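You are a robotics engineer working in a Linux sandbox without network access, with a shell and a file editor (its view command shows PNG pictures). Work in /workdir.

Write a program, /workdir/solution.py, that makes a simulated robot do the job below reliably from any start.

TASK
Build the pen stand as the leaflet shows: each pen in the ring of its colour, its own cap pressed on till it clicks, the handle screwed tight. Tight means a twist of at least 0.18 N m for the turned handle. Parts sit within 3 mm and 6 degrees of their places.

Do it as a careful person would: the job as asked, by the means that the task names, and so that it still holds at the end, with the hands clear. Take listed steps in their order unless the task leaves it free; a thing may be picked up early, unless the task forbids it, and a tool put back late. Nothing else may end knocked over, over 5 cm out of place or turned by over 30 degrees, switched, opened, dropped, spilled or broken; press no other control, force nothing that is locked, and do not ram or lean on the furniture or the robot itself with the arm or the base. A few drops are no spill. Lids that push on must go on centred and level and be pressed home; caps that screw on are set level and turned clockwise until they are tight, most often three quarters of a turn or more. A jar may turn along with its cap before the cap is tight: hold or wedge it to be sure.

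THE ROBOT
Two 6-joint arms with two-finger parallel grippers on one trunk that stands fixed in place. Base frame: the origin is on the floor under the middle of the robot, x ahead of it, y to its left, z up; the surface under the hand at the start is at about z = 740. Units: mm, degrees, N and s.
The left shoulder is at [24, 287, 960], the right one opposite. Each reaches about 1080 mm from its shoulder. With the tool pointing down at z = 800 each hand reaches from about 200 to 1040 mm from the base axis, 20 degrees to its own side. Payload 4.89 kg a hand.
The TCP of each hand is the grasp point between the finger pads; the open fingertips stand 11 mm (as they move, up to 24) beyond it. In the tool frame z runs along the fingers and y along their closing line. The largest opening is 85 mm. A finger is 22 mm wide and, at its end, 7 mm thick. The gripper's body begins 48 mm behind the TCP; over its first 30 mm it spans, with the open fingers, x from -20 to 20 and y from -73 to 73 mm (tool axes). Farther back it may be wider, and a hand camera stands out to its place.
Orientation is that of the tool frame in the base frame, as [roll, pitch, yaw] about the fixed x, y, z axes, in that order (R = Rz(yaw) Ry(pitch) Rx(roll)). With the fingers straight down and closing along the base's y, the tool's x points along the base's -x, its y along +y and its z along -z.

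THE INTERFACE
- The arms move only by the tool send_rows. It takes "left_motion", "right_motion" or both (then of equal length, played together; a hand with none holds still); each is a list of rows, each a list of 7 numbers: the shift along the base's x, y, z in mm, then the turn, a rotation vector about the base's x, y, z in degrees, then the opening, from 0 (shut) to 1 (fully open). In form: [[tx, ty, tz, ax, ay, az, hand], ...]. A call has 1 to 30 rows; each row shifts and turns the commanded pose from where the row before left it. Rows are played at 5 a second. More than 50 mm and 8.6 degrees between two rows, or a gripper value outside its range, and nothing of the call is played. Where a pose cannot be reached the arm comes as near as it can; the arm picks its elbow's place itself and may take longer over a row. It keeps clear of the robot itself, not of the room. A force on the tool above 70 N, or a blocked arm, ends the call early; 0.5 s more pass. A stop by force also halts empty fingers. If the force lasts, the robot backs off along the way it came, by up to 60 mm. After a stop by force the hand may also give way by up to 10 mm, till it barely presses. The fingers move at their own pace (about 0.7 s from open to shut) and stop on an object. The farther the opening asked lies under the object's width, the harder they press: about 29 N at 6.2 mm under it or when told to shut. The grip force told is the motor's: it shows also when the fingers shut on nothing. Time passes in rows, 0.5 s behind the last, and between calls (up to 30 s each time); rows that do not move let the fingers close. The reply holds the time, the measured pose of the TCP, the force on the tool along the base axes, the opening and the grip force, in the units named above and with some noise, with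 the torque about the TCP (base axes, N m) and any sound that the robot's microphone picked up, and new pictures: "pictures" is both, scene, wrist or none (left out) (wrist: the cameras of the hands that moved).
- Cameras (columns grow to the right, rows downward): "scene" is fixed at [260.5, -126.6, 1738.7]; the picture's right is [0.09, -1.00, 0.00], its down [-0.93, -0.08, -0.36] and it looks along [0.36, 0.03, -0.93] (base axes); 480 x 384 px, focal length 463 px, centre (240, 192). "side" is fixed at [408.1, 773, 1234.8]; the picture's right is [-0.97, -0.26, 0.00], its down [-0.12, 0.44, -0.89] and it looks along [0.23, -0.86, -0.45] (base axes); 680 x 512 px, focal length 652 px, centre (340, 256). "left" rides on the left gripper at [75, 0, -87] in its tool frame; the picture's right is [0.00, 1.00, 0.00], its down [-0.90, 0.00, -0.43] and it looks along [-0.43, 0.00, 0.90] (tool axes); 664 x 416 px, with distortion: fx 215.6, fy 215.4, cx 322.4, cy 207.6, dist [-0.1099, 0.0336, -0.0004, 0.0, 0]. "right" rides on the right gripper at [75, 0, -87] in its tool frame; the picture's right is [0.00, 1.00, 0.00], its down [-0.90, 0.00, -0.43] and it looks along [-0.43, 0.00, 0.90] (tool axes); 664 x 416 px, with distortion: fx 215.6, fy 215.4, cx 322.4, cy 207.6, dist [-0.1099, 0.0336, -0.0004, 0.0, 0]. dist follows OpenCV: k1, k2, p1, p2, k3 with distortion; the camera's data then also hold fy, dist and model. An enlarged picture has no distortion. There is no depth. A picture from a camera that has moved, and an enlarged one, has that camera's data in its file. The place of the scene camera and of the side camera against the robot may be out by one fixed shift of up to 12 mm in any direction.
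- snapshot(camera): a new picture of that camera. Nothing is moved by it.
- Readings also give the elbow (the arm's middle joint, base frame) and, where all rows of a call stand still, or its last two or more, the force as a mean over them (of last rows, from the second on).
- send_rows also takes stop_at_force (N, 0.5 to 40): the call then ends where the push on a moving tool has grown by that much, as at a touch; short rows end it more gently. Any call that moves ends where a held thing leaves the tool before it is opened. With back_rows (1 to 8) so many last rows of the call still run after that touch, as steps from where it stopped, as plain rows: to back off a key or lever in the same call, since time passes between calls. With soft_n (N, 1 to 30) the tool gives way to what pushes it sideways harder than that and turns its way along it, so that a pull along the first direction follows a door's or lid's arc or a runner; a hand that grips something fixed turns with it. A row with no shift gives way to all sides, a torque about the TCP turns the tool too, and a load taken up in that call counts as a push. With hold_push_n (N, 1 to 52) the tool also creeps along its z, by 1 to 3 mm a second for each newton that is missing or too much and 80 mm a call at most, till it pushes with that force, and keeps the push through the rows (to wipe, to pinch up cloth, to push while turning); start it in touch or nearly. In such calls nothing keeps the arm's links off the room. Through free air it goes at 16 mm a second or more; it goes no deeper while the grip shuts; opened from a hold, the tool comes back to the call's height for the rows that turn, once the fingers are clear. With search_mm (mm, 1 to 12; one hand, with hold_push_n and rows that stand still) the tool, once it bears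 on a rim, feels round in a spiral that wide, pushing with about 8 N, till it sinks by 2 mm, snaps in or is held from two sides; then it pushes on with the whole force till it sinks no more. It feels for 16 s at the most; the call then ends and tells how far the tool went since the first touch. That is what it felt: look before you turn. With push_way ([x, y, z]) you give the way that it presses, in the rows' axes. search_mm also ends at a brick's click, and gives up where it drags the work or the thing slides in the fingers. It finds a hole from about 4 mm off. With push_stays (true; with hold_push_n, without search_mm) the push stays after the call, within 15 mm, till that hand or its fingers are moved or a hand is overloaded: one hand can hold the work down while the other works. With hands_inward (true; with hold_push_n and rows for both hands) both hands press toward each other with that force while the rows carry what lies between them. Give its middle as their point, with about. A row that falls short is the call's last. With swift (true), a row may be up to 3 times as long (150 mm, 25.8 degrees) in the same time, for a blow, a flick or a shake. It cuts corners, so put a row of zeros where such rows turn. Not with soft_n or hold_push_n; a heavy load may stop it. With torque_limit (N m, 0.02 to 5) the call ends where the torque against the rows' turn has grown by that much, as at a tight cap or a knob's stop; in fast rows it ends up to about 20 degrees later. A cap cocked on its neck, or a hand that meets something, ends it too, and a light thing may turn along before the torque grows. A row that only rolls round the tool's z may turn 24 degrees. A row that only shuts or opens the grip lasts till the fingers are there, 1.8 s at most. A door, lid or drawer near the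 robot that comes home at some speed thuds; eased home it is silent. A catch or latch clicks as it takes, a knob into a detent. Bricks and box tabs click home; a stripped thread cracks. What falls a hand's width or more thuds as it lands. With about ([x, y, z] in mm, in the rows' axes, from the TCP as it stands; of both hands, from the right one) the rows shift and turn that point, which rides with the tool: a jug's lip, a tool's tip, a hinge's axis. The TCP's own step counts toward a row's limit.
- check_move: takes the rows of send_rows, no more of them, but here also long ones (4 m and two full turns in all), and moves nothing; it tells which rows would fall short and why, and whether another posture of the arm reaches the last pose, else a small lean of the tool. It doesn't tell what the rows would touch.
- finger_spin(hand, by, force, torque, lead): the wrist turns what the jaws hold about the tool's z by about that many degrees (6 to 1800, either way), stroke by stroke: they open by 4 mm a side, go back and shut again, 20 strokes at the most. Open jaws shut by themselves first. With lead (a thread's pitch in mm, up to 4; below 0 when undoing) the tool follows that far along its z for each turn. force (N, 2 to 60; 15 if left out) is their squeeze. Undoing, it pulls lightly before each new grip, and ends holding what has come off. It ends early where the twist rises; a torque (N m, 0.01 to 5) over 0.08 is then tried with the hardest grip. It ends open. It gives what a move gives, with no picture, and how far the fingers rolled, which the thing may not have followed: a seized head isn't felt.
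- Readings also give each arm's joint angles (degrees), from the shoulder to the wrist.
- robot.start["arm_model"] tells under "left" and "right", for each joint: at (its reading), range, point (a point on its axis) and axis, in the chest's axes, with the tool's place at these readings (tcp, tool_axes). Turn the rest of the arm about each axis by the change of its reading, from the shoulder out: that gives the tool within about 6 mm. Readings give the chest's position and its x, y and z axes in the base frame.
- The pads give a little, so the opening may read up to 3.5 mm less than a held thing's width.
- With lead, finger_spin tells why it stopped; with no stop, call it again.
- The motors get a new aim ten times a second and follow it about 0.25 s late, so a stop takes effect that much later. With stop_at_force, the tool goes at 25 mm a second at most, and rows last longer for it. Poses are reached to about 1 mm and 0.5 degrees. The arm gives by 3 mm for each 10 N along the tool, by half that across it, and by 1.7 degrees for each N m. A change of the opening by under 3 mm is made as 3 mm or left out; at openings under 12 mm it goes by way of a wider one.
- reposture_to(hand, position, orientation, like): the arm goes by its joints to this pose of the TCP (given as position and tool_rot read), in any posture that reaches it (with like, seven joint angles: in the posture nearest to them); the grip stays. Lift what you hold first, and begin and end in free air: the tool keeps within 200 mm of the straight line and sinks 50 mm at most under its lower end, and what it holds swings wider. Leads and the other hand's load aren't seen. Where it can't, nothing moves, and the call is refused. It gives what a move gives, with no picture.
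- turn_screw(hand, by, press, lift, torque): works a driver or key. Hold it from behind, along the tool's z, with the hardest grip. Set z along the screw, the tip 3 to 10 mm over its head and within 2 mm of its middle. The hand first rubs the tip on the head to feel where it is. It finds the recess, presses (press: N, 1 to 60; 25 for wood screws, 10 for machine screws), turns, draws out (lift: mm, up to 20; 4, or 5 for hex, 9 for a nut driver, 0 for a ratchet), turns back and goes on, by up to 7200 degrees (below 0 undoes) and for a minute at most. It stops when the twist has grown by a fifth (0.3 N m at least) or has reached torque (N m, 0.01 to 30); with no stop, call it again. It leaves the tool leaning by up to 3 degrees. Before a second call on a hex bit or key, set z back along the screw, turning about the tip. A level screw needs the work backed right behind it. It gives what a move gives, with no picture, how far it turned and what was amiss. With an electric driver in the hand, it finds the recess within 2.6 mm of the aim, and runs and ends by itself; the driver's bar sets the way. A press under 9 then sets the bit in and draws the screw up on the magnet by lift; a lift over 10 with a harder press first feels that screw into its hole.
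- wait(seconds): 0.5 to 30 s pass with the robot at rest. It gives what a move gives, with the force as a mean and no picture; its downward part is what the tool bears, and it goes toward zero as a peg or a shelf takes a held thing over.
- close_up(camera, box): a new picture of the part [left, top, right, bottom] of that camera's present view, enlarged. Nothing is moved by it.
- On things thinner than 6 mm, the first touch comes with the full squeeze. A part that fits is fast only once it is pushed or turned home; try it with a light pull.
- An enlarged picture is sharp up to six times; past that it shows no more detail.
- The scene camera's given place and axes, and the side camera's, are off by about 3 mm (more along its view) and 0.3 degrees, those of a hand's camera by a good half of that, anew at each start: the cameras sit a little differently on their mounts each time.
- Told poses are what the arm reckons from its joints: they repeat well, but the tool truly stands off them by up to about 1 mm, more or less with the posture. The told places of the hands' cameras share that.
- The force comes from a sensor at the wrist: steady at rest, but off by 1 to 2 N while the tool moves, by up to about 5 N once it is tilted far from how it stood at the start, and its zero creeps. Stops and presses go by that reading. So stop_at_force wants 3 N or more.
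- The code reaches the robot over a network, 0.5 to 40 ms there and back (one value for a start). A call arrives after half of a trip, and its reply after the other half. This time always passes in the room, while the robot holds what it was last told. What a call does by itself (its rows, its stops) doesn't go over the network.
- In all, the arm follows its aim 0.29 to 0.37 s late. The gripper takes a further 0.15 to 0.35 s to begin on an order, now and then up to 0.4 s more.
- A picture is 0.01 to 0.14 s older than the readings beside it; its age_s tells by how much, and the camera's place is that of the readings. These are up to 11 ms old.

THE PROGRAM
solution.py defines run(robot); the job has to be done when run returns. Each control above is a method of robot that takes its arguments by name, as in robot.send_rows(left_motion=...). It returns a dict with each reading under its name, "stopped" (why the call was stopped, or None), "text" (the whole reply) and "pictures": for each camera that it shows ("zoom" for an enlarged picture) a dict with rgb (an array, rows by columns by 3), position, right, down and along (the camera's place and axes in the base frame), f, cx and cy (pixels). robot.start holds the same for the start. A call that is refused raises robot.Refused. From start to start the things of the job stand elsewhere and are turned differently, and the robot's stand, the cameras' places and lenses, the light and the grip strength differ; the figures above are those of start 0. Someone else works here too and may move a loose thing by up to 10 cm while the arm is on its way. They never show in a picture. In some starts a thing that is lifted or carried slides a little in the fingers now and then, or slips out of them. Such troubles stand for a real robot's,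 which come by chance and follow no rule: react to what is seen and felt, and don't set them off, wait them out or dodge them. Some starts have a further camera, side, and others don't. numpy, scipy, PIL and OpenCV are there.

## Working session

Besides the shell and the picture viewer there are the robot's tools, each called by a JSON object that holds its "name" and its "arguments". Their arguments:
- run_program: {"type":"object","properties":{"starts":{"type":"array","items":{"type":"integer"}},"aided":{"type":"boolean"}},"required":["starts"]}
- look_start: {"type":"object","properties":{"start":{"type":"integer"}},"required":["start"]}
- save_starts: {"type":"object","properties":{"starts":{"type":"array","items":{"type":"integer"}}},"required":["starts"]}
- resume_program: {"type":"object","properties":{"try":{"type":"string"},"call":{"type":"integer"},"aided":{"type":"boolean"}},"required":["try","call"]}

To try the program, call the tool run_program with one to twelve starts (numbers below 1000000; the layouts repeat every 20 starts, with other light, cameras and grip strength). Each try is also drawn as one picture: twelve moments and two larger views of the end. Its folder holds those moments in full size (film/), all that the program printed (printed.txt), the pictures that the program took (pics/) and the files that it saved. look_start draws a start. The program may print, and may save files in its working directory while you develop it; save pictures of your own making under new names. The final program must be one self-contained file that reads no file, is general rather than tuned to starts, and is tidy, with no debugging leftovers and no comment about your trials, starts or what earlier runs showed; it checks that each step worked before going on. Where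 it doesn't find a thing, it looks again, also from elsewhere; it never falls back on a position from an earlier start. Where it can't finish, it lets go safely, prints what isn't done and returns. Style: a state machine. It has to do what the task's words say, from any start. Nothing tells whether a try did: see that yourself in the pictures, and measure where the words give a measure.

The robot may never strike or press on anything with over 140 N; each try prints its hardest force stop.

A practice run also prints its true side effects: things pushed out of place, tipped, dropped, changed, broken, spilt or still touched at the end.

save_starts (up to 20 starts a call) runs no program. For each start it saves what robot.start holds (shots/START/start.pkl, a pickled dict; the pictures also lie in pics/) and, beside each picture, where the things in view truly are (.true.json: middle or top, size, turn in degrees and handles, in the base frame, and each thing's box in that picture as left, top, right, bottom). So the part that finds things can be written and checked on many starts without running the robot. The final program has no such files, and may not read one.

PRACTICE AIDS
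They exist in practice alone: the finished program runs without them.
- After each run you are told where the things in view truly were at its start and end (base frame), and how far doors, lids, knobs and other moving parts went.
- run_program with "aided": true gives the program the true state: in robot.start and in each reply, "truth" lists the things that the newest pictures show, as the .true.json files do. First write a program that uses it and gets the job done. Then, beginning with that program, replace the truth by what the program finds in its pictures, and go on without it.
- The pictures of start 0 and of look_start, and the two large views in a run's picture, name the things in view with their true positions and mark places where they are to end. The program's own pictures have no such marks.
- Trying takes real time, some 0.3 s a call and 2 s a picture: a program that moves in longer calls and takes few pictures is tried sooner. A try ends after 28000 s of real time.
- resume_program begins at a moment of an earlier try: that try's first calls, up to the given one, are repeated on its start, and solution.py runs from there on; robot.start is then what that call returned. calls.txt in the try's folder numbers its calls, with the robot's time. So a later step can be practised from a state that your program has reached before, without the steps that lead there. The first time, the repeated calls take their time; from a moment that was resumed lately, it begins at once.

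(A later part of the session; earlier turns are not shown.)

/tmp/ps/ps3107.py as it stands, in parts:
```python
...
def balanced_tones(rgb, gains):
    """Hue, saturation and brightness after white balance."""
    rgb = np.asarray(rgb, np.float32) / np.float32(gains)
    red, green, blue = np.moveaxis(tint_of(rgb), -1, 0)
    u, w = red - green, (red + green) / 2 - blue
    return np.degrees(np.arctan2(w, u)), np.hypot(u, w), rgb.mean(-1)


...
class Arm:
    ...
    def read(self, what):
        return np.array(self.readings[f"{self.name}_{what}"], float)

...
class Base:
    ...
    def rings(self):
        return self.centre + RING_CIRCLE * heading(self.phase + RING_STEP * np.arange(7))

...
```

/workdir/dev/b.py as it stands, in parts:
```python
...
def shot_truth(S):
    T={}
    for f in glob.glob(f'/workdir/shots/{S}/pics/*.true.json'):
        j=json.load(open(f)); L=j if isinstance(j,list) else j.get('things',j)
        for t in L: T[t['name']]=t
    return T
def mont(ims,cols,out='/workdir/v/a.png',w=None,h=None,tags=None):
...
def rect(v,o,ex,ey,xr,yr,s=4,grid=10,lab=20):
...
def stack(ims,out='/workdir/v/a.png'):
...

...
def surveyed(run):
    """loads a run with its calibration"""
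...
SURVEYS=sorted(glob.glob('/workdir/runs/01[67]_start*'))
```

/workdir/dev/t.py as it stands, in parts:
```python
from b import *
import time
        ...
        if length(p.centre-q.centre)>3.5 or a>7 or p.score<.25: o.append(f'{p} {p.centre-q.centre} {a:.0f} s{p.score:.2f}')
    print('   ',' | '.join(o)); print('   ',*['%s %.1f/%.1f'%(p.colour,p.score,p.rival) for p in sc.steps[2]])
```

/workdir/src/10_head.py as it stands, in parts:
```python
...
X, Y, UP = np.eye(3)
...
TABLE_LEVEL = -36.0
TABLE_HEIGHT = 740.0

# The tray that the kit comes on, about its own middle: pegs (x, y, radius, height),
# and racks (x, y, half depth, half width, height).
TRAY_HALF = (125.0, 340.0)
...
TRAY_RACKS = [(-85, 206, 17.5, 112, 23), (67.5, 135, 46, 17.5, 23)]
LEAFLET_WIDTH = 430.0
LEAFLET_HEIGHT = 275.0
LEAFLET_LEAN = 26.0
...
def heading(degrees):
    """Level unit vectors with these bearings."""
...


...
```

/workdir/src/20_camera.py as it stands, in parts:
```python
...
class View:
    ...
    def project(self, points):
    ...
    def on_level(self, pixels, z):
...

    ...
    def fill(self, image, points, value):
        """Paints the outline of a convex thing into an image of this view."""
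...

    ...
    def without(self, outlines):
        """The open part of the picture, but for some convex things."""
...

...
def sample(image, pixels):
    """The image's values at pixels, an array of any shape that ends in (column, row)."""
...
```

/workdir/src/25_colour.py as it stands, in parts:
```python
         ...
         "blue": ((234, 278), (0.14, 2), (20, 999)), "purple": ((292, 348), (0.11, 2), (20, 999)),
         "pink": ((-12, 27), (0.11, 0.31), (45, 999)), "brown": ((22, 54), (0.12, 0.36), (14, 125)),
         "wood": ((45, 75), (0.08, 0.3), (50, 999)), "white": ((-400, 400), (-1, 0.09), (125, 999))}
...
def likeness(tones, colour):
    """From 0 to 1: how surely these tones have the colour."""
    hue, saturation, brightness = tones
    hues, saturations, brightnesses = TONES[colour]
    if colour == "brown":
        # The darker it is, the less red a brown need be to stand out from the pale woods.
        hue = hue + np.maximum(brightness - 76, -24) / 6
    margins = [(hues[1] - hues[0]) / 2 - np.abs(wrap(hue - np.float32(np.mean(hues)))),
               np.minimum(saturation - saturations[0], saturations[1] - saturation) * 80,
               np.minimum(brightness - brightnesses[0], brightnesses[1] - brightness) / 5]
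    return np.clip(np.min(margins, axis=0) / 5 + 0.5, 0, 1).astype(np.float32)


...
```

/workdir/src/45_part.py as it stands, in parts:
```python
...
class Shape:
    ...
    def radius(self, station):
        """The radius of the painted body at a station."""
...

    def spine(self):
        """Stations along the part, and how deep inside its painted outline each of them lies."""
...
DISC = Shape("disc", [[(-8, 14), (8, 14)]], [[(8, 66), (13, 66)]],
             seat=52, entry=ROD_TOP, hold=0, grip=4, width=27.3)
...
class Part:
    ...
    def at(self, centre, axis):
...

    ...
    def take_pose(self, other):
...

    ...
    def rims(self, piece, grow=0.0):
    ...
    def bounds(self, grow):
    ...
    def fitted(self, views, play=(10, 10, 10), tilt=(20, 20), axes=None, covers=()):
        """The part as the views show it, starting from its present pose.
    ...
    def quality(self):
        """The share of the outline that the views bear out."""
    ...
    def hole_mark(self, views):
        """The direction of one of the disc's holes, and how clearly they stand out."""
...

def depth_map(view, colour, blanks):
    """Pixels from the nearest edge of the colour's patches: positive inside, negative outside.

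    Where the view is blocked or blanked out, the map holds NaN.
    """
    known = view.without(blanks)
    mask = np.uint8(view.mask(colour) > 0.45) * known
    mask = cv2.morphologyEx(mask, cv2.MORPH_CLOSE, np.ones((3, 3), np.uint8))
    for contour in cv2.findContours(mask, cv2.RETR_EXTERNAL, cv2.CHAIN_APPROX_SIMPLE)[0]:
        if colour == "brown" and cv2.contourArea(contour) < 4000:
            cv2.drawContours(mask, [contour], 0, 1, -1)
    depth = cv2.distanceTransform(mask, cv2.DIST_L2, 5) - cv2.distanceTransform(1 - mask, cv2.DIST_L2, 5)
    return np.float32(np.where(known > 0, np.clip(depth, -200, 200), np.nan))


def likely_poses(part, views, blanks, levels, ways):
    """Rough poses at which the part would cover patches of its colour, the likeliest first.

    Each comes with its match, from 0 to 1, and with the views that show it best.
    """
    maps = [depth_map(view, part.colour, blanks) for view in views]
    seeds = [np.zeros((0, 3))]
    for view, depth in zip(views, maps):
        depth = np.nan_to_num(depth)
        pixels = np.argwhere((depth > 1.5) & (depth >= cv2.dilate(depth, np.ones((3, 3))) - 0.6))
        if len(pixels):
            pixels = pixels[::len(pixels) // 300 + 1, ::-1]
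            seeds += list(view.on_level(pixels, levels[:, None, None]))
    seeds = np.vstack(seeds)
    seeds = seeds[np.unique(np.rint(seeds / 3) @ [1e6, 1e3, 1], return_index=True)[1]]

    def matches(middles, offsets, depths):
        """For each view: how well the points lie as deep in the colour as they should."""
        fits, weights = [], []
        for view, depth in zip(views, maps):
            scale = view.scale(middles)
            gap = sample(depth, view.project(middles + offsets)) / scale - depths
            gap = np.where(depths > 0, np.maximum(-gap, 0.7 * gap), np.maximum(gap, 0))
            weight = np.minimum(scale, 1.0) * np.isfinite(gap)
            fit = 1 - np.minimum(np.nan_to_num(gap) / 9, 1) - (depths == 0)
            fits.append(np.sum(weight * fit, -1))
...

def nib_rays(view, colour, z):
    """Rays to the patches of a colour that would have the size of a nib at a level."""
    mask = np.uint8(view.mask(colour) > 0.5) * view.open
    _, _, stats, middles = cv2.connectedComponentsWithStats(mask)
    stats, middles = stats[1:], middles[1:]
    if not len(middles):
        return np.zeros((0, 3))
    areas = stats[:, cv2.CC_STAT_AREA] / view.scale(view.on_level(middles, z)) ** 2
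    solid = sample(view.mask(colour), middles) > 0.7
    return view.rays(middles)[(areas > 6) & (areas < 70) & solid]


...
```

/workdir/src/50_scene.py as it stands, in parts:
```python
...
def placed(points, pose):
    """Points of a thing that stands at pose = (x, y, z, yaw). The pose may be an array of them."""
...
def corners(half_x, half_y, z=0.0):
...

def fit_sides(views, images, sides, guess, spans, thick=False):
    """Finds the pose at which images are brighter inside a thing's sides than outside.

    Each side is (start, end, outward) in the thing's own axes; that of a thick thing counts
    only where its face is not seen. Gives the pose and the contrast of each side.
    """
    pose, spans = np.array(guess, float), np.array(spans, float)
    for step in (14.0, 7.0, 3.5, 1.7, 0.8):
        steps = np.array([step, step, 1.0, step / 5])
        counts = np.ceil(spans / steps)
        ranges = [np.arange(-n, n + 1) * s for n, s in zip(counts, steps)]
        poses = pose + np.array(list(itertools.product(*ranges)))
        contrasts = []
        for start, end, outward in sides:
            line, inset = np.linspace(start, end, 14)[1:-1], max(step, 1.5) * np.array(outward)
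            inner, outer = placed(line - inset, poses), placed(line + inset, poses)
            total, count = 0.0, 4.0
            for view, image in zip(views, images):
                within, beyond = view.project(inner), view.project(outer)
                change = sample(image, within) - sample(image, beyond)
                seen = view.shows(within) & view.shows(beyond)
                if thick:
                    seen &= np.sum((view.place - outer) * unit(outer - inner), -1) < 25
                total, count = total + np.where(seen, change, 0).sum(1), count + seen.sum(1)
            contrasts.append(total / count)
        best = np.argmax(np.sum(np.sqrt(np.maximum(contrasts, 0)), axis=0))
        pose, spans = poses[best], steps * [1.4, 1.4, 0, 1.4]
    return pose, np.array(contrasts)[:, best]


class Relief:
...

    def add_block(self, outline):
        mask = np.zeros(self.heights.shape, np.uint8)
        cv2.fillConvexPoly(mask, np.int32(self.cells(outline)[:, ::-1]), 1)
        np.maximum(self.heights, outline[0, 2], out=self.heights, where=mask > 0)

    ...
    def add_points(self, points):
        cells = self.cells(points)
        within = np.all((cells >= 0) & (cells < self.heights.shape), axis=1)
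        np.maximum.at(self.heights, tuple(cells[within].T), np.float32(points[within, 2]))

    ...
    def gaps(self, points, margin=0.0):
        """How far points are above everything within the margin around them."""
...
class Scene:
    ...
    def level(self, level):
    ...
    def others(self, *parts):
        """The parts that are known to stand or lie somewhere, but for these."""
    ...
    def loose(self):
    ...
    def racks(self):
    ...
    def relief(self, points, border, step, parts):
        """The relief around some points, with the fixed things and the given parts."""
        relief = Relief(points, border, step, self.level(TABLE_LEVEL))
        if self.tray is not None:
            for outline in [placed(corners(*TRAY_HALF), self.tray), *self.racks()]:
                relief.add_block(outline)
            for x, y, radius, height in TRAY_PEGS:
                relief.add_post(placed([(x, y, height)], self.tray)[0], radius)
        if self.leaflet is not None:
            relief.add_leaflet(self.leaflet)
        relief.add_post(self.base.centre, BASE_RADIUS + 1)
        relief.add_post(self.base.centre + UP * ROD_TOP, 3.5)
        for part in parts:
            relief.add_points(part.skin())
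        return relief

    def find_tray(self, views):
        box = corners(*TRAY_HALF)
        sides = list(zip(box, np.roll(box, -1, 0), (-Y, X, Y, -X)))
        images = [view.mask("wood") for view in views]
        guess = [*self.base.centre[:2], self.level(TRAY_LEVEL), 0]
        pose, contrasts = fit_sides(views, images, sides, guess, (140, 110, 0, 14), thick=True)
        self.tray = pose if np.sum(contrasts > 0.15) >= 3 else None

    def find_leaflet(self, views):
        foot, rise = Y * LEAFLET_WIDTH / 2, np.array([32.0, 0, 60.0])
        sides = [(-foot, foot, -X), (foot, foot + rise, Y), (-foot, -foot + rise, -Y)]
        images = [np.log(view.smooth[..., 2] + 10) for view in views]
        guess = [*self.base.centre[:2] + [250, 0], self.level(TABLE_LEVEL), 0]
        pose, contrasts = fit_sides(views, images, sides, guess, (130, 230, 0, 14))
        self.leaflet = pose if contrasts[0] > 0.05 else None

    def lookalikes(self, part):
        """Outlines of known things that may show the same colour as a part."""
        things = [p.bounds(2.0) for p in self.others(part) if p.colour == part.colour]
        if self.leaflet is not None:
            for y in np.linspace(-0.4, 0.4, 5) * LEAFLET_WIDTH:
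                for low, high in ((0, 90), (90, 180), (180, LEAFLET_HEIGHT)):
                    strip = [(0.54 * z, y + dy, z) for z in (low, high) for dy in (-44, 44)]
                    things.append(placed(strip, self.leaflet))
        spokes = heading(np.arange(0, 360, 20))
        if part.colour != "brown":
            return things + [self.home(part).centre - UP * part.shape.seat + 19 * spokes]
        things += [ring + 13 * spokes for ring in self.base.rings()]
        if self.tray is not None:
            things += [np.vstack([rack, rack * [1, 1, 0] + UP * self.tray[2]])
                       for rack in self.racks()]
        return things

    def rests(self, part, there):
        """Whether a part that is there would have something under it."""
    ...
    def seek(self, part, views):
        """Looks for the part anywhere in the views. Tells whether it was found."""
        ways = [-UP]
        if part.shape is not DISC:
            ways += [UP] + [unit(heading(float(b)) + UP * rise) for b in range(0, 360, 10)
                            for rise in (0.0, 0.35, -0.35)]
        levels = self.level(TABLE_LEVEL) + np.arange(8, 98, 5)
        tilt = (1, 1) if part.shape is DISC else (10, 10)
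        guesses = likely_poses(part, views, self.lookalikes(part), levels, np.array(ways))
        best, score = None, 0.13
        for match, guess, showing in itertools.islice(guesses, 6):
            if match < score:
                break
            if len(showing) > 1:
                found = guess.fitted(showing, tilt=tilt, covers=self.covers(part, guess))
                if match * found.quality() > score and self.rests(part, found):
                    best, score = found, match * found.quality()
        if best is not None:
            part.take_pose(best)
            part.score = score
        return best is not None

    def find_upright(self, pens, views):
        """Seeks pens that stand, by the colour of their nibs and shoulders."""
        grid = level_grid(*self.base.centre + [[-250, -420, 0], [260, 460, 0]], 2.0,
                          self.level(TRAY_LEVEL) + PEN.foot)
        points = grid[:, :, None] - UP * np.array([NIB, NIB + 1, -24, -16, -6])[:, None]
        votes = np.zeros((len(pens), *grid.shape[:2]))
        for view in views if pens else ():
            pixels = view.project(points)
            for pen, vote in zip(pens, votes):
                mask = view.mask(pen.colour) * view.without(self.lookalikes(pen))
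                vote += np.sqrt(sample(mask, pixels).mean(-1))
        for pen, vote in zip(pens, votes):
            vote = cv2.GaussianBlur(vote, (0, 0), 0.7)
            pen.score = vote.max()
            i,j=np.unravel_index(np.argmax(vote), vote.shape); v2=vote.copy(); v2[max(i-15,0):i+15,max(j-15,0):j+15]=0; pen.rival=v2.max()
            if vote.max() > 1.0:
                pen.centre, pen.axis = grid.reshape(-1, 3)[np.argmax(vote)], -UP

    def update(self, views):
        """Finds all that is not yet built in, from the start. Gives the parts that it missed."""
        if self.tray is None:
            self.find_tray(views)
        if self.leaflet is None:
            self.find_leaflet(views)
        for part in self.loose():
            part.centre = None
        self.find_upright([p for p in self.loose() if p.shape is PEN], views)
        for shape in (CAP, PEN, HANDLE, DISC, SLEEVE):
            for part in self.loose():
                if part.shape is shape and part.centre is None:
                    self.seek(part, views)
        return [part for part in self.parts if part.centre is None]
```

```bash
cd /workdir; python - <<'E'
p='src/50_scene.py'; s=open(p).read()
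old=s[s.index('    def find_upright(self'):s.index('    def update(self')]
new='''    def find_in_racks(self, pens, views):
        """Tells by the colours over the racks' sockets which pen stands in which."""
        centres = placed([(x, y, PEN.foot) for x, y in TRAY_SOCKETS], self.tray)
        points = centres[:, None] - UP * np.array([NIB, NIB + 1, -24, -16, -6])[:, None]
        votes = np.zeros((len(pens), len(centres)))
        for view in views:
            pixels = view.project(points)
            for pen, vote in zip(pens, votes):
                mask = view.mask(pen.colour) * view.without(self.lookalikes(pen))
                vote += np.sqrt(sample(mask, pixels).mean(-1))
        for row, column in zip(*linear_sum_assignment(np.maximum(votes, 1.0), maximize=True)):
            pens[row].score = votes[row, column]
            if votes[row, column] > 1.0:
                pens[row].centre, pens[row].axis = centres[column], -UP

'''
s=s.replace(old,new).replace("        self.find_upright([p for p in self.loose() if p.shape is PEN], views)\n","        if self.tray is not None:\n            self.find_in_racks([p for p in self.loose() if p.shape is PEN], views)\n")
open(p,'w').write(s)
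p='src/10_head.py'; s=open(p).read()
s=s.replace("LEAFLET_WIDTH =","TRAY_SOCKETS = [(-85, 112 + 47 * n) for n in range(5)] + [(40, 135), (95, 135)]\nLEAFLET_WIDTH =").replace("# and racks (x, y, half depth, half width, height).","# racks (x, y, half depth, half width, height) and the sockets in them.")
open(p,'w').write(s)
E
cd dev; sed -i "s/%s %.1f\/%.1f'%(p.colour,p.score,p.rival)/%s %.1f'%(p.colour,p.score)/" t.py; cat > t2.py <<'E'
from b import *
ims=[]
for run in ('016_start1','017_start16','017_start33'):
    L,sc,S,st=surveyed(run); T=shot_truth(S%20); tp={str(p):p for p in map(true_part,T.values())}
    vs=[e['v'] for e in L if e['tag']=='survey']; sc.find_tray(vs); sc.find_leaflet(vs)
    p=tp['disc' if S!=33 else 'sleeve']
    for v in (vs[5:9] if S!=33 else vs[:4]):
        u=v.project(p.centre); r=34
        crop=lambda im:cv2.getRectSubPix(im,(2*r,2*r),tuple(map(float,u)))
        ims+= [crop(v.rgb),crop(np.uint8(np.nan_to_num(depth_map(v,'brown',sc.lookalikes(p))>0)*128+127*v.mask(p.colour)))]
    for m,g,sh in itertools.islice(likely_poses(p,vs,sc.lookalikes(p),sc.level(TABLE_LEVEL)+np.arange(8,98,5),np.array([-UP])),6):
        f=g.fitted(sh,tilt=(1,1)); print(S,'%.2f'%m,g.centre-p.centre,len(sh),'%.2f'%f.quality(),sc.rests(p,f))
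mont(ims,8,w=130)
E
python t2.py
```

```text
1 0.53 [   6.03 -609.66   -5.7 ] 4 0.62 True
1 0.52 [  -3.51 -605.12    9.3 ] 4 0.59 True
1 0.38 [-40.82 373.17  29.3 ] 2 0.10 False
1 0.35 [-43.87 357.45  39.3 ] 1 0.00 False
1 0.30 [-34.18 298.57  59.3 ] 2 0.11 False
1 0.30 [-86.96 296.22  49.3 ] 2 0.22 False
16 0.48 [ -82.96 -521.      4.68] 4 0.49 True
16 0.48 [ -73.94 -524.96   -5.32] 4 0.58 True
16 0.45 [-474.77 -162.6    54.68] 1 0.35 False
16 0.44 [-464.29 -159.59   69.68] 1 0.46 False
16 0.42 [-483.03 -425.8    69.68] 1 0.31 False
16 0.41 [-462.4  -451.38   69.68] 1 0.46 False
33 0.69 [93.08 54.48 -7.62] 4 0.44 True
33 0.62 [ 89.3  469.53  -7.62] 4 0.69 True
33 0.50 [24.96 16.27 -7.62] 4 0.17 True
33 0.49 [  1.43  -4.88 -12.62] 4 0.47 True
33 0.41 [ 73.84 870.4   37.38] 1 0.11 False
33 0.41 [ 78.9  821.29  32.38] 1 0.16 False
```

View /workdir/v/a.png

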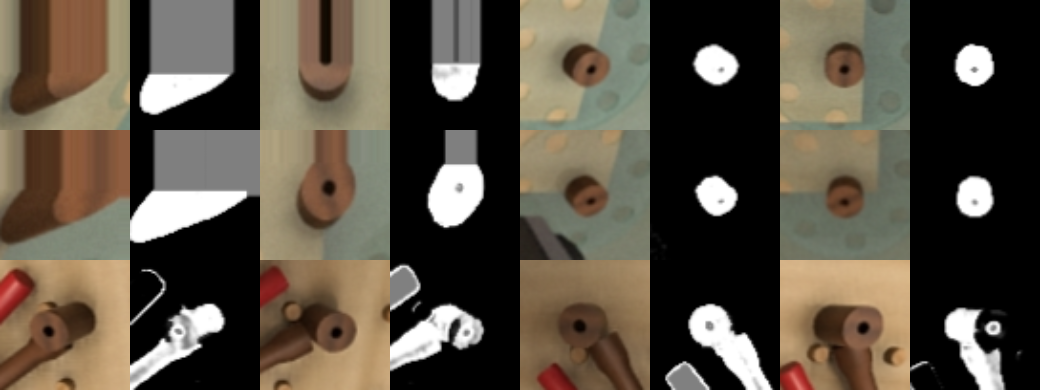

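```bash
cd /workdir; python - <<'E'
p='src/45_part.py'; s=open(p).read()
old=s[s.index("        depth = np.nan_to_num(depth)\n        pixels"):s.index("    seeds = np.vstack(seeds)")]
new='''        depth = np.nan_to_num(depth)
        pixels = np.argwhere((depth > 1.5) & (depth >= cv2.dilate(depth, np.ones((3, 3))) - 0.6))
        pixels = pixels[np.unique(pixels // 3 @ [1000, 1], return_index=True)[1], ::-1]
        if len(pixels):
            points = view.on_level(pixels, levels[:, None, None])
            seeds.append(points[np.all(np.abs(points - middle)[..., :2] < WORK_HALF, axis=-1)])
'''
s=s.replace(old,new).replace("def likely_poses(part, views, blanks, levels, ways):","def likely_poses(part, views, blanks, middle, ways):")
s=s.replace("    seeds = [np.zeros((0, 3))]\n","    seeds, levels = [np.zeros((0, 3))], middle[2] + TABLE_LEVEL + np.arange(8, 98, 5)\n")
open(p,'w').write(s)
p='src/50_scene.py'; s=open(p).read()
s=s.replace("        levels = self.level(TABLE_LEVEL) + np.arange(8, 98, 5)\n","").replace("self.lookalikes(part), levels, np.array(ways))","self.lookalikes(part), self.base.centre, np.array(ways))")
open(p,'w').write(s)
p='src/10_head.py'; s=open(p).read()
s=s.replace("TABLE_HEIGHT = 740.0\n","TABLE_HEIGHT = 740.0\nWORK_HALF = (345.0, 600.0)  # how far from the base parts are looked for\n")
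open(p,'w').write(s)
E
cd dev; cat > t2.py <<'E'
from b import *
pos=[];neg=[];neg2=[]
for run in SURVEYS:
    L,sc,S,st=surveyed(run); T=shot_truth(S%20); tp={str(p):p for p in map(true_part,T.values())}
    vs=[e['v'] for e in L if e['tag']=='survey']; sc.update(vs)
    for p in sc.parts:
        if str(p) in tp: p.take_pose(tp[str(p)])
    brown=[p for p in sc.parts if p.colour=='brown' and p.centre is not None]
    for v in vs:
        m=np.zeros(v.open.shape,np.uint8); 
        for p in brown:
            for pc in p.shape.painted: v.fill(m,p.rims(pc,-2.5),1)
        free=v.without([p.bounds(3) for p in sc.others() if p.colour!='brown'])
        t=np.stack(balanced_tones(v.smooth,v.eye.gains),-1); pos.append(t[(m*free)>0])
        m=np.zeros_like(m); v.fill(m,placed(corners(*TRAY_HALF),sc.tray),1)
        free=v.without([p.bounds(4) for p in sc.others()]+[r+19*heading(np.arange(0,360,20)) for r in sc.base.rings()])
        r=v.without([np.vstack([k,k-UP*23]) for k in sc.racks()]+[np.vstack([sc.base.corners(),sc.base.corners()-25*UP])])
        neg.append(t[(m*free*r)>0]); neg2.append(t[(m*free*(1-r))>0])
pos,neg,neg2=map(np.vstack,(pos,neg,neg2)); np.savez('/tmp/brown.npz',pos=pos,neg=neg,neg2=neg2)
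ims=[]
for k,rng in ((2,(0,220)),(1,(0,.44))):
    H=[np.histogram2d(a[:,k],a[:,0],(110,120),(rng,(20,80)))[0] for a in (pos,neg,neg2)]
    im=np.dstack([np.clip(np.log10(h+1)/3,0,1) for h in H]); im=cv2.resize(np.uint8(im*255),None,fx=4,fy=4,interpolation=0)
    for h in range(20,80,10): cv2.putText(im,str(h),((h-20)*8,12),0,.4,(255,255,255)); im[:,(h-20)*8]=128
    for j in range(0,110,10): cv2.putText(im,'%g'%round(rng[1]*j/110,2),(0,j*4+12),0,.4,(255,255,255)); im[j*4]=128
    ims.append(im)
mont(ims,2)
E
python t2.py
```

```text
(no output)
```

View /workdir/v/a.png

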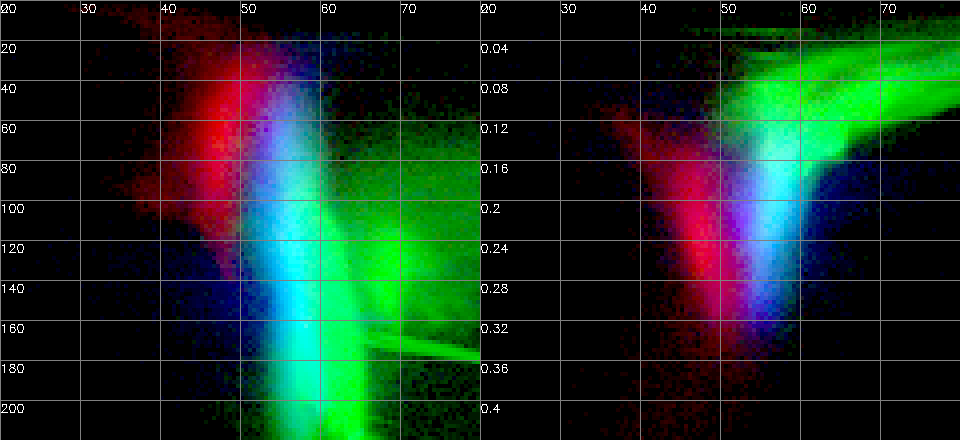

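```bash
cd /workdir; sed -i 's/hue = hue + np.maximum(brightness - 76, -24) \/ 6/hue = hue + np.maximum(brightness - 80, -36) \/ 12/; s/"brown": ((22, 54), (0.12, 0.36), (14, 125))/"brown": ((22, 53.5), (0.09, 0.38), (10, 142))/' src/25_colour.py; cd dev; python t.py; cat > t2.py <<'E'
from b import *
L,sc,S,st=surveyed('017_start3'); vs=[e['v'] for e in L if e['tag']=='survey']
B=sc.base.centre*[1,1,0]+UP*740
mont([rect(vs[i],B,-Y,X,(-350,350),(100,400),s=1,grid=50,lab=100) for i in (1,6,2,7)],2)
foot, rise = Y * LEAFLET_WIDTH / 2, np.array([32.0, 0, 60.0])
sides = [(-foot, foot, -X), (foot, foot + rise, Y), (-foot, -foot + rise, -Y)]
for run in SURVEYS:
    L,sc,S,st=surveyed(run); vs=[e['v'] for e in L if e['tag']=='survey']
    images = [np.log(view.smooth[..., 2] + 10) for view in vs]
    p,c=fit_sides(vs, images, sides, [*sc.base.centre[:2] + [250, 0], sc.level(TABLE_LEVEL), 0], (130, 230, 0, 14)); print(S,p-[*sc.base.centre,0],c)
E
python t2.py
```

```text
1 tray [ 29.7  -0.9 -25.    0. ] leaflet [231.6  10.5 -36.    1.4] 11.5 missing
    sleeve [221.88 524.81   8.43] 57 s0.29 | disc [-207.78 -516.98  -10.87] 0 s0.33 | red cap [-2.11  0.8   4.04] 13 s0.64 | handle [ 131.91 -260.17  -15.98] [ 0.82  0.57 -0.1 ] s0.61
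    red 4.0 orange 4.5 yellow 3.4 green 4.9 blue 3.0 purple 4.7 pink 3.5
14 tray [ 29.8   0.  -25.    0.2] leaflet [222.  117.3 -36.   -1.8] 12.5 missing disc
    sleeve [ -6.64 412.07 -10.56] 84 s0.62 | handle [ 149.8  -299.18  -16.13] [ 0.76 -0.63 -0.17] s0.59
    red 4.2 orange 4.2 yellow 3.4 green 5.3 blue 3.5 purple 4.7 pink 4.1
12 tray [ 30.7   0.  -25.    0. ] leaflet [199.3  73.6 -36.   -0.9] 11.1 missing
    pink cap [3.33 1.87 1.61] 4 s0.38 | handle [ 158.86 -259.83  -18.14] [-0.41  0.91  0.1 ] s0.57
    red 3.7 orange 3.6 yellow 3.2 green 4.9 blue 3.6 purple 4.6 pink 4.0
16 tray [ 30.6  -0.8 -25.   -0.2] leaflet [226.3 -18.4 -36.   -2.3] 11.0 missing
    handle [  54.96 -175.97  -13.76] [-0.42  0.91 -0.01] s0.61
    red 4.0 orange 4.4 yellow 2.5 green 4.8 blue 2.9 purple 4.5 pink 3.4
3 tray [ 29.8  -0.8 -25.    0. ] leaflet None 12.4 missing sleeve handle
    
    red 3.9 orange 5.2 yellow 3.1 green 4.6 blue 2.8 purple 4.7 pink 3.4
33 tray [ 30.6   0.  -25.   -0.2] leaflet [210.7 -60.4 -36.   -0.3] 11.3 missing sleeve
    handle [  52.24 -143.63  -12.25] [-0.87 -0.49 -0.03] s0.43
    red 3.6 orange 4.1 yellow 2.4 green 4.5 blue 2.4 purple 4.6 pink 3.3
6 tray [ 30.7   0.  -25.    0. ] leaflet [180.8  -7.8 -36.   -2.6] 11.5 missing
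    disc [ 1.22 -0.35  2.39] 11 s0.65 | handle [ 113.34 -287.74  -12.2 ] [-0.96 -0.29 -0.03] s0.59
    red 3.9 orange 3.2 yellow 2.8 green 5.1 blue 3.5 purple 4.6 pink 3.4
7 tray [ 29.8   0.  -25.    0.2] leaflet [175.7  41.2 -36.    0.1] 11.2 missing
    handle [  15.31 -337.71  -17.1 ] [ 0.5  -0.85 -0.19] s0.63
    red 4.0 orange 2.7 yellow 3.3 green 5.1 blue 3.2 purple 4.7 pink 3.8
1 [231.6  10.5 -36.    1.4] [0.17 0.03 0.24]
14 [222.   117.3  -36.    -1.76] [0.18 0.24 0.07]
12 [199.3   73.6  -36.    -0.92] [0.19 0.2  0.06]
16 [226.3  -18.4  -36.    -2.28] [0.19 0.05 0.37]
3 [360.2  -7.8 -36.   11.2] [0.03 0.08 0.29]
33 [210.7  -60.4  -36.    -0.32] [0.17 0.06 0.3 ]
6 [180.8   -7.8  -36.    -2.64] [0.25 0.06 0.41]
7 [175.7   41.2  -36.     0.14] [0.2  0.2  0.05]
```

View /workdir/v/a.png

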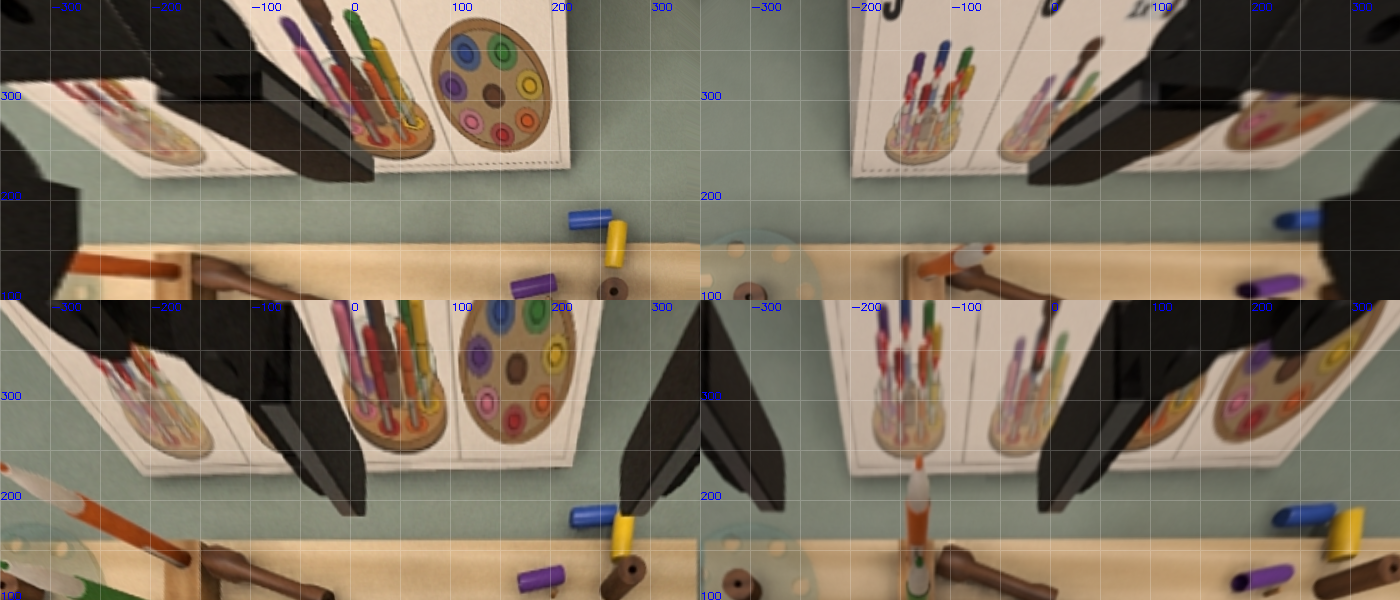

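```bash
cd /workdir; python - <<'E'
p='src/50_scene.py'; s=open(p).read()
s=s.replace("def fit_sides(views, images, sides, guess, spans, thick=False):","def fit_sides(views, images, sides, guess, spans, coarse, thick=False):")
s=s.replace("    for step in (14.0, 7.0, 3.5, 1.7, 0.8):","    for step in coarse / 2.0 ** np.arange(int(np.log2(coarse / 0.7)) + 1):")
s=s.replace("(140, 110, 0, 14), thick=True)","(140, 110, 0, 14), 14, True)")
old=s[s.index("    def find_leaflet"):s.index("    def lookalikes")]
new='''    def find_leaflet(self, views):
        left, right = np.array([(5, side * LEAFLET_WIDTH / 2, 10) for side in (1, -1)])
        rise = np.array([np.tan(np.radians(LEAFLET_LEAN)), 0, 1]) * 90
        sides = [(right, left, -X), (left, left + rise, Y), (right, right + rise, -Y)]
        images = [np.log(view.smooth[..., 2] + 10) for view in views]
        pose = [*self.base.centre[:2] + [260, 0], self.level(TABLE_LEVEL), 0]
        pose, _ = fit_sides(views, images, sides[:1], pose, (150, 0, 0, 14), 5)
        pose, contrasts = fit_sides(views, images, sides, pose, (5, 230, 0, 1), 5)
        self.leaflet = pose if contrasts[0] > 0.05 else None

'''
s=s.replace(old,new)
s=s.replace("spans = poses[best], steps * [1.4, 1.4, 0, 1.4]","spans = poses[best], steps * 1.4 * (spans > 0)")
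open(p,'w').write(s)
E
sed -i 's/LEAFLET_WIDTH = 430.0/LEAFLET_WIDTH = 420.0/' src/10_head.py; cd dev; cat > t2.py <<'E'
from b import *
for run in ('016_start1','016_start14','017_start33','017_start3'):
    L,sc,S,st=surveyed(run); T=shot_truth(S%20); tp={str(p):p for p in map(true_part,T.values())}
    vs=[e['v'] for e in L if e['tag']=='survey']; sc.update(vs); print(S,sc.leaflet-[*sc.base.centre,0],sc.steps[4][0].centre)
    for p in sc.steps[0]+sc.steps[1]: p.centre=None
    for p in sc.steps[1]+sc.steps[0]:
      ways=[-UP] if p.shape is DISC else [-UP]+[heading(float(b)) for b in range(0,180,10)]
      for m,g,sh in itertools.islice(likely_poses(p,vs,sc.lookalikes(p),sc.base.centre,np.array(ways)),4):
        f=g.fitted(sh,tilt=(1,1) if p.shape is DISC else (10,10)); print('  ',p,'%.2f'%m,np.rint(g.centre-tp[str(p)].centre),len(sh),'%.2f'%f.quality(),sc.rests(p,f))
E
python t2.py
```

```text
1 [220.    5.  -36.    1.5] [ 781.54 -230.12  759.81]
   disc 0.63 [-204. -517.  -11.] 4 0.52 True
   disc 0.59 [-217. -519.  -16.] 4 0.38 True
   disc 0.51 [-228. -517.  -11.] 4 0.58 True
   disc 0.48 [-346. -406.   64.] 1 0.47 False
   sleeve 0.69 [ 2. -1.  2.] 4 0.94 True
   sleeve 0.66 [ 2. -1.  2.] 4 0.96 True
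   sleeve 0.59 [ 4. -1.  2.] 4 0.48 True
   sleeve 0.52 [-197.  -97.   82.] 1 0.34 False
14 [212.5  121.25 -36.    -1.25] [ 849.93 -219.37  759.82]
   disc 0.51 [-427. -178.   29.] 3 0.12 False
   disc 0.49 [-436. -180.   14.] 3 0.10 False
   disc 0.49 [-422. -197.   34.] 3 0.14 False
   disc 0.46 [-432. -210.   29.] 3 0.11 False
   sleeve 0.68 [-12. 413.  -8.] 4 0.89 True
   sleeve 0.67 [ -3. 413.  -8.] 4 0.90 True
   sleeve 0.62 [-360.  378.   22.] 3 0.27 False
   sleeve 0.61 [ -1. 410. -13.] 4 0.86 True
33 [198.75 -63.75 -36.     0.25] [601.73 -63.56 764.13]
   disc 0.67 [-1. -5.  5.] 4 1.00 True
   disc 0.65 [ -90. -466.   25.] 4 0.73 True
   disc 0.62 [ 5.  2. -5.] 4 1.00 True
   disc 0.62 [ -86. -473.   15.] 4 0.73 True
   sleeve 0.61 [ 89. 467.  -8.] 4 0.69 True
   sleeve 0.54 [ 89. 471.  -8.] 4 0.42 True
   sleeve 0.52 [ 89. 471.  -8.] 4 0.49 True
   sleeve 0.46 [ 86. 465.   2.] 4 0.43 True
3 [217.5 -10.  -36.    1. ] [660.88 149.22 764.83]
   disc 0.68 [-5. -3.  4.] 4 0.93 True
   disc 0.67 [   0. -549.    9.] 4 0.65 True
   disc 0.66 [-1.  5. -6.] 4 0.94 True
   disc 0.64 [   4. -553.   24.] 4 0.78 True
   sleeve 0.62 [1. 0. 2.] 4 0.99 True
   sleeve 0.60 [ -4. 552.  -3.] 4 0.65 True
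   sleeve 0.52 [  2.   1. -13.] 4 0.99 True
   sleeve 0.52 [ -4. 549.  -3.] 4 0.29 True
```

```bash
cd /workdir; python - <<'E'
p='src/45_part.py'; s=open(p).read()
a=s.index('def depth_map'); b=s.index('def nib_rays')
s=s[:a]+'''def depth_map(view, colour, blanks):
    """The least and the most pixels from the edge of the colour's patches, negative outside.

    Where the view is blocked or blanked out, the map holds NaN.
    """
    known = view.without(blanks)
    mask = np.uint8(view.mask(colour) > 0.45) * known
    mask = cv2.morphologyEx(mask, cv2.MORPH_CLOSE, np.ones((3, 3), np.uint8))
    for contour in cv2.findContours(mask, cv2.RETR_EXTERNAL, cv2.CHAIN_APPROX_SIMPLE)[0]:
        if colour == "brown" and cv2.contourArea(contour) < 1500:
            cv2.drawContours(mask, [contour], 0, 1, -1)
    least, most, outside = (np.minimum(cv2.distanceTransform(image, cv2.DIST_L2, 5), 200)
                            for image in (mask, mask | (1 - known), 1 - mask))
    depth = np.dstack([least - outside, most - outside])
    depth[known == 0] = np.nan
    return depth


def likely_poses(part, views, blanks, relief, ways):
    """Rough poses at which the part would cover patches of its colour, the likeliest first.

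    Each comes with its match, from 0 to 1, and with the views that show it best.
    """
    maps = [depth_map(view, part.colour, blanks) for view in views]
    seeds, levels = [np.zeros((0, 3))], relief.heights.min() + np.arange(8, 98, 4)
    for view, depth in zip(views, maps):
        depth = np.nan_to_num(depth[..., 0])
        pixels = np.argwhere((depth > 1.5) & (depth >= cv2.dilate(depth, np.ones((3, 3))) - 0.6))
        pixels = pixels[np.unique(pixels // 3 @ [1000, 1], return_index=True)[1], ::-1]
        if len(pixels):
            points = view.on_level(pixels, levels[:, None, None])
            seeds.append(points[relief.spans(points) & (relief.gaps(points) > 3)
                                & (relief.gaps(points, 8.0) < part.shape.foot + 6)])
    seeds = np.vstack(seeds)
    seeds = seeds[np.unique(np.rint(seeds / 3) @ [1e6, 1e3, 1], return_index=True)[1]]

    def matches(middles, offsets, depths):
        """How well the points lie as deep in the colour as they should: by view, and in all."""
        fits, weights = [], []
        for view, depth in zip(views, maps):
            scale = view.scale(middles)
            least, most = np.moveaxis(sample(depth, view.project(middles + offsets)), -1, 0)
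            gap = np.maximum(0.7 * (least / scale - depths), (depths - most / scale) * (depths > 0))
            weight = np.minimum(scale, 1.0) * np.isfinite(gap)
            fit = (depths > 0) - np.clip(np.nan_to_num(gap) / 9, 0, 1)
            fits.append(np.sum(weight * fit, -1))
            weights.append(np.sum(weight * (depths > 0), -1))
        return np.array(fits), np.sum(fits, 0) / (np.sum(weights, 0) + 1.2 * np.sum(depths > 0))

    _, match = matches(seeds[:, None], 0, np.array([part.shape.radius(0)]))
    chosen = []
    while len(chosen) < 250 and len(match) and match.max() > 0.15:
        near = np.flatnonzero(np.linalg.norm(seeds - seeds[np.argmax(match)], axis=1) < 20)
        chosen += [i for i in near[np.argsort(-match[near])[:25]] if match[i] > 0.15]
        match[near] = 0
    if not chosen:
        return
    seeds = seeds[chosen]
    stations, depths = part.shape.spine()
    fits, match = matches(seeds[:, None, None], ways[:, None] * stations[:, None], depths)
    while match.max() > 0.2:
        seed, way = np.unravel_index(np.argmax(match), match.shape)
        order = np.argsort(-fits[:, seed, way])[:4]
        yield (match[seed, way], part.at(seeds[seed], ways[way]),
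               [views[i] for i in order if fits[i, seed, way] > 0.5])
        near = np.linalg.norm(seeds - seeds[seed], axis=1) < 14
        match[np.ix_(near, ways @ ways[way] > 0.7)] = 0


'''+s[b:]
open(p,'w').write(s)
p='src/50_scene.py'; s=open(p).read()
s=s.replace('''    def add_block(self, outline):''','''    def spans(self, points):
        cells = self.cells(points)
        return np.all((cells >= 0) & (cells < self.heights.shape), axis=-1)

    def add_block(self, outline):''')
s=s.replace('''        cells = self.cells(points)
        within = np.all((cells >= 0) & (cells < self.heights.shape), axis=1)
        np.maximum.at(self.heights, tuple(cells[within].T), np.float32(points[within, 2]))''','''        points = points[self.spans(points)]
        np.maximum.at(self.heights, tuple(self.cells(points).T), np.float32(points[:, 2]))''')
s=s.replace('''        guesses = likely_poses(part, views, self.lookalikes(part), self.base.centre, np.array(ways))''','''        relief = self.relief(self.base.centre + corners(*WORK_HALF), 0, 4.0,
                             [p for p in self.done if p.shape is DISC])
        guesses = likely_poses(part, views, self.lookalikes(part), relief, np.array(ways))''')
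s=s.replace('''                if match * found.quality() > score and self.rests(part, found):''','''                if part.shape is DISC: print('     disc',round(match,2),round(found.quality(),2),round(found.hole_mark(showing)[1],1),np.rint(found.centre))
                if match * found.quality() > score and self.rests(part, found):''')
open(p,'w').write(s)
E
cd dev; sed -i "s/; print('   ',\*\['%s %.1f'.*//" t.py; python t.py
```

```text
     disc 0.68 1.0 46.3 [748. 354. 766.]
1 tray [ 29.8  -0.9 -25.    0. ] leaflet [220.    5.  -36.    1.5] 8.3 missing
    red cap [-1.97  0.77  3.73] 12 s0.61 | handle [ 132.16 -260.05  -16.1 ] [ 0.82  0.57 -0.1 ] s0.59
     disc 0.6 0.42 2.3 [707. 183. 760.]
     disc 0.59 0.69 1.5 [ 723. -232.  765.]
     disc 0.58 0.99 16.9 [793. 337. 765.]
14 tray [ 29.8   0.  -25.    0.2] leaflet [212.5 121.2 -36.   -1.2] 8.4 missing
    handle [ 149.85 -299.26  -16.1 ] [ 0.76 -0.63 -0.17] s0.64
     disc 0.58 1.0 18.0 [623. 360. 765.]
12 tray [ 30.6   0.  -25.    0. ] leaflet [190.   75.  -36.   -0.2] 8.9 missing
    yellow cap [ 1.54 -0.19  0.35] 10 s0.28 | pink cap [ 4.2  -0.71  3.91] 6 s0.35 | handle [ 159.28 -260.55  -18.3 ] [-0.41  0.91  0.1 ] s0.52
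     disc 0.64 1.0 10.9 [751. 345. 764.]
16 tray [ 30.6   0.  -25.   -0.2] leaflet [215.  -22.5 -36.   -1.5] 8.3 missing
    pink cap [ 1.04 -1.8   2.86] 1 s0.68 | handle [  55.48 -175.72  -14.43] [-0.42  0.91 -0.02] s0.52
     disc 0.65 1.0 53.6 [651. 374. 765.]
3 tray [ 29.8   0.  -25.    0.2] leaflet [217.5 -10.  -36.    1. ] 9.0 missing
    handle [109.73  64.67 -12.05] [-0.35 -0.94 -0.02] s0.58
     disc 0.71 0.6 3.3 [547. -96. 763.]
     disc 0.6 1.0 14.0 [634. 370. 765.]
33 tray [ 30.6   0.  -25.   -0.2] leaflet [198.8 -63.8 -36.    0.2] 9.4 missing
    handle [  52.28 -143.38  -11.97] [-0.87 -0.5  -0.03] s0.46
     disc 0.62 1.0 3.7 [708. 244. 766.]
6 tray [ 30.6   0.  -25.    0. ] leaflet [170.  -11.2 -36.   -2. ] 9.2 missing
    disc [ 1.22 -0.35  2.38] 11 s0.62 | handle [ 115.   -287.48  -12.95] [-0.96 -0.29 -0.02] s0.56
     disc 0.63 1.0 13.8 [655. 333. 765.]
7 tray [ 29.8   0.  -25.    0.2] leaflet [166.2  45.  -36.    0. ] 9.5 missing
    handle [  15.31 -337.7   -17.1 ] [ 0.5  -0.85 -0.19] s0.59
```

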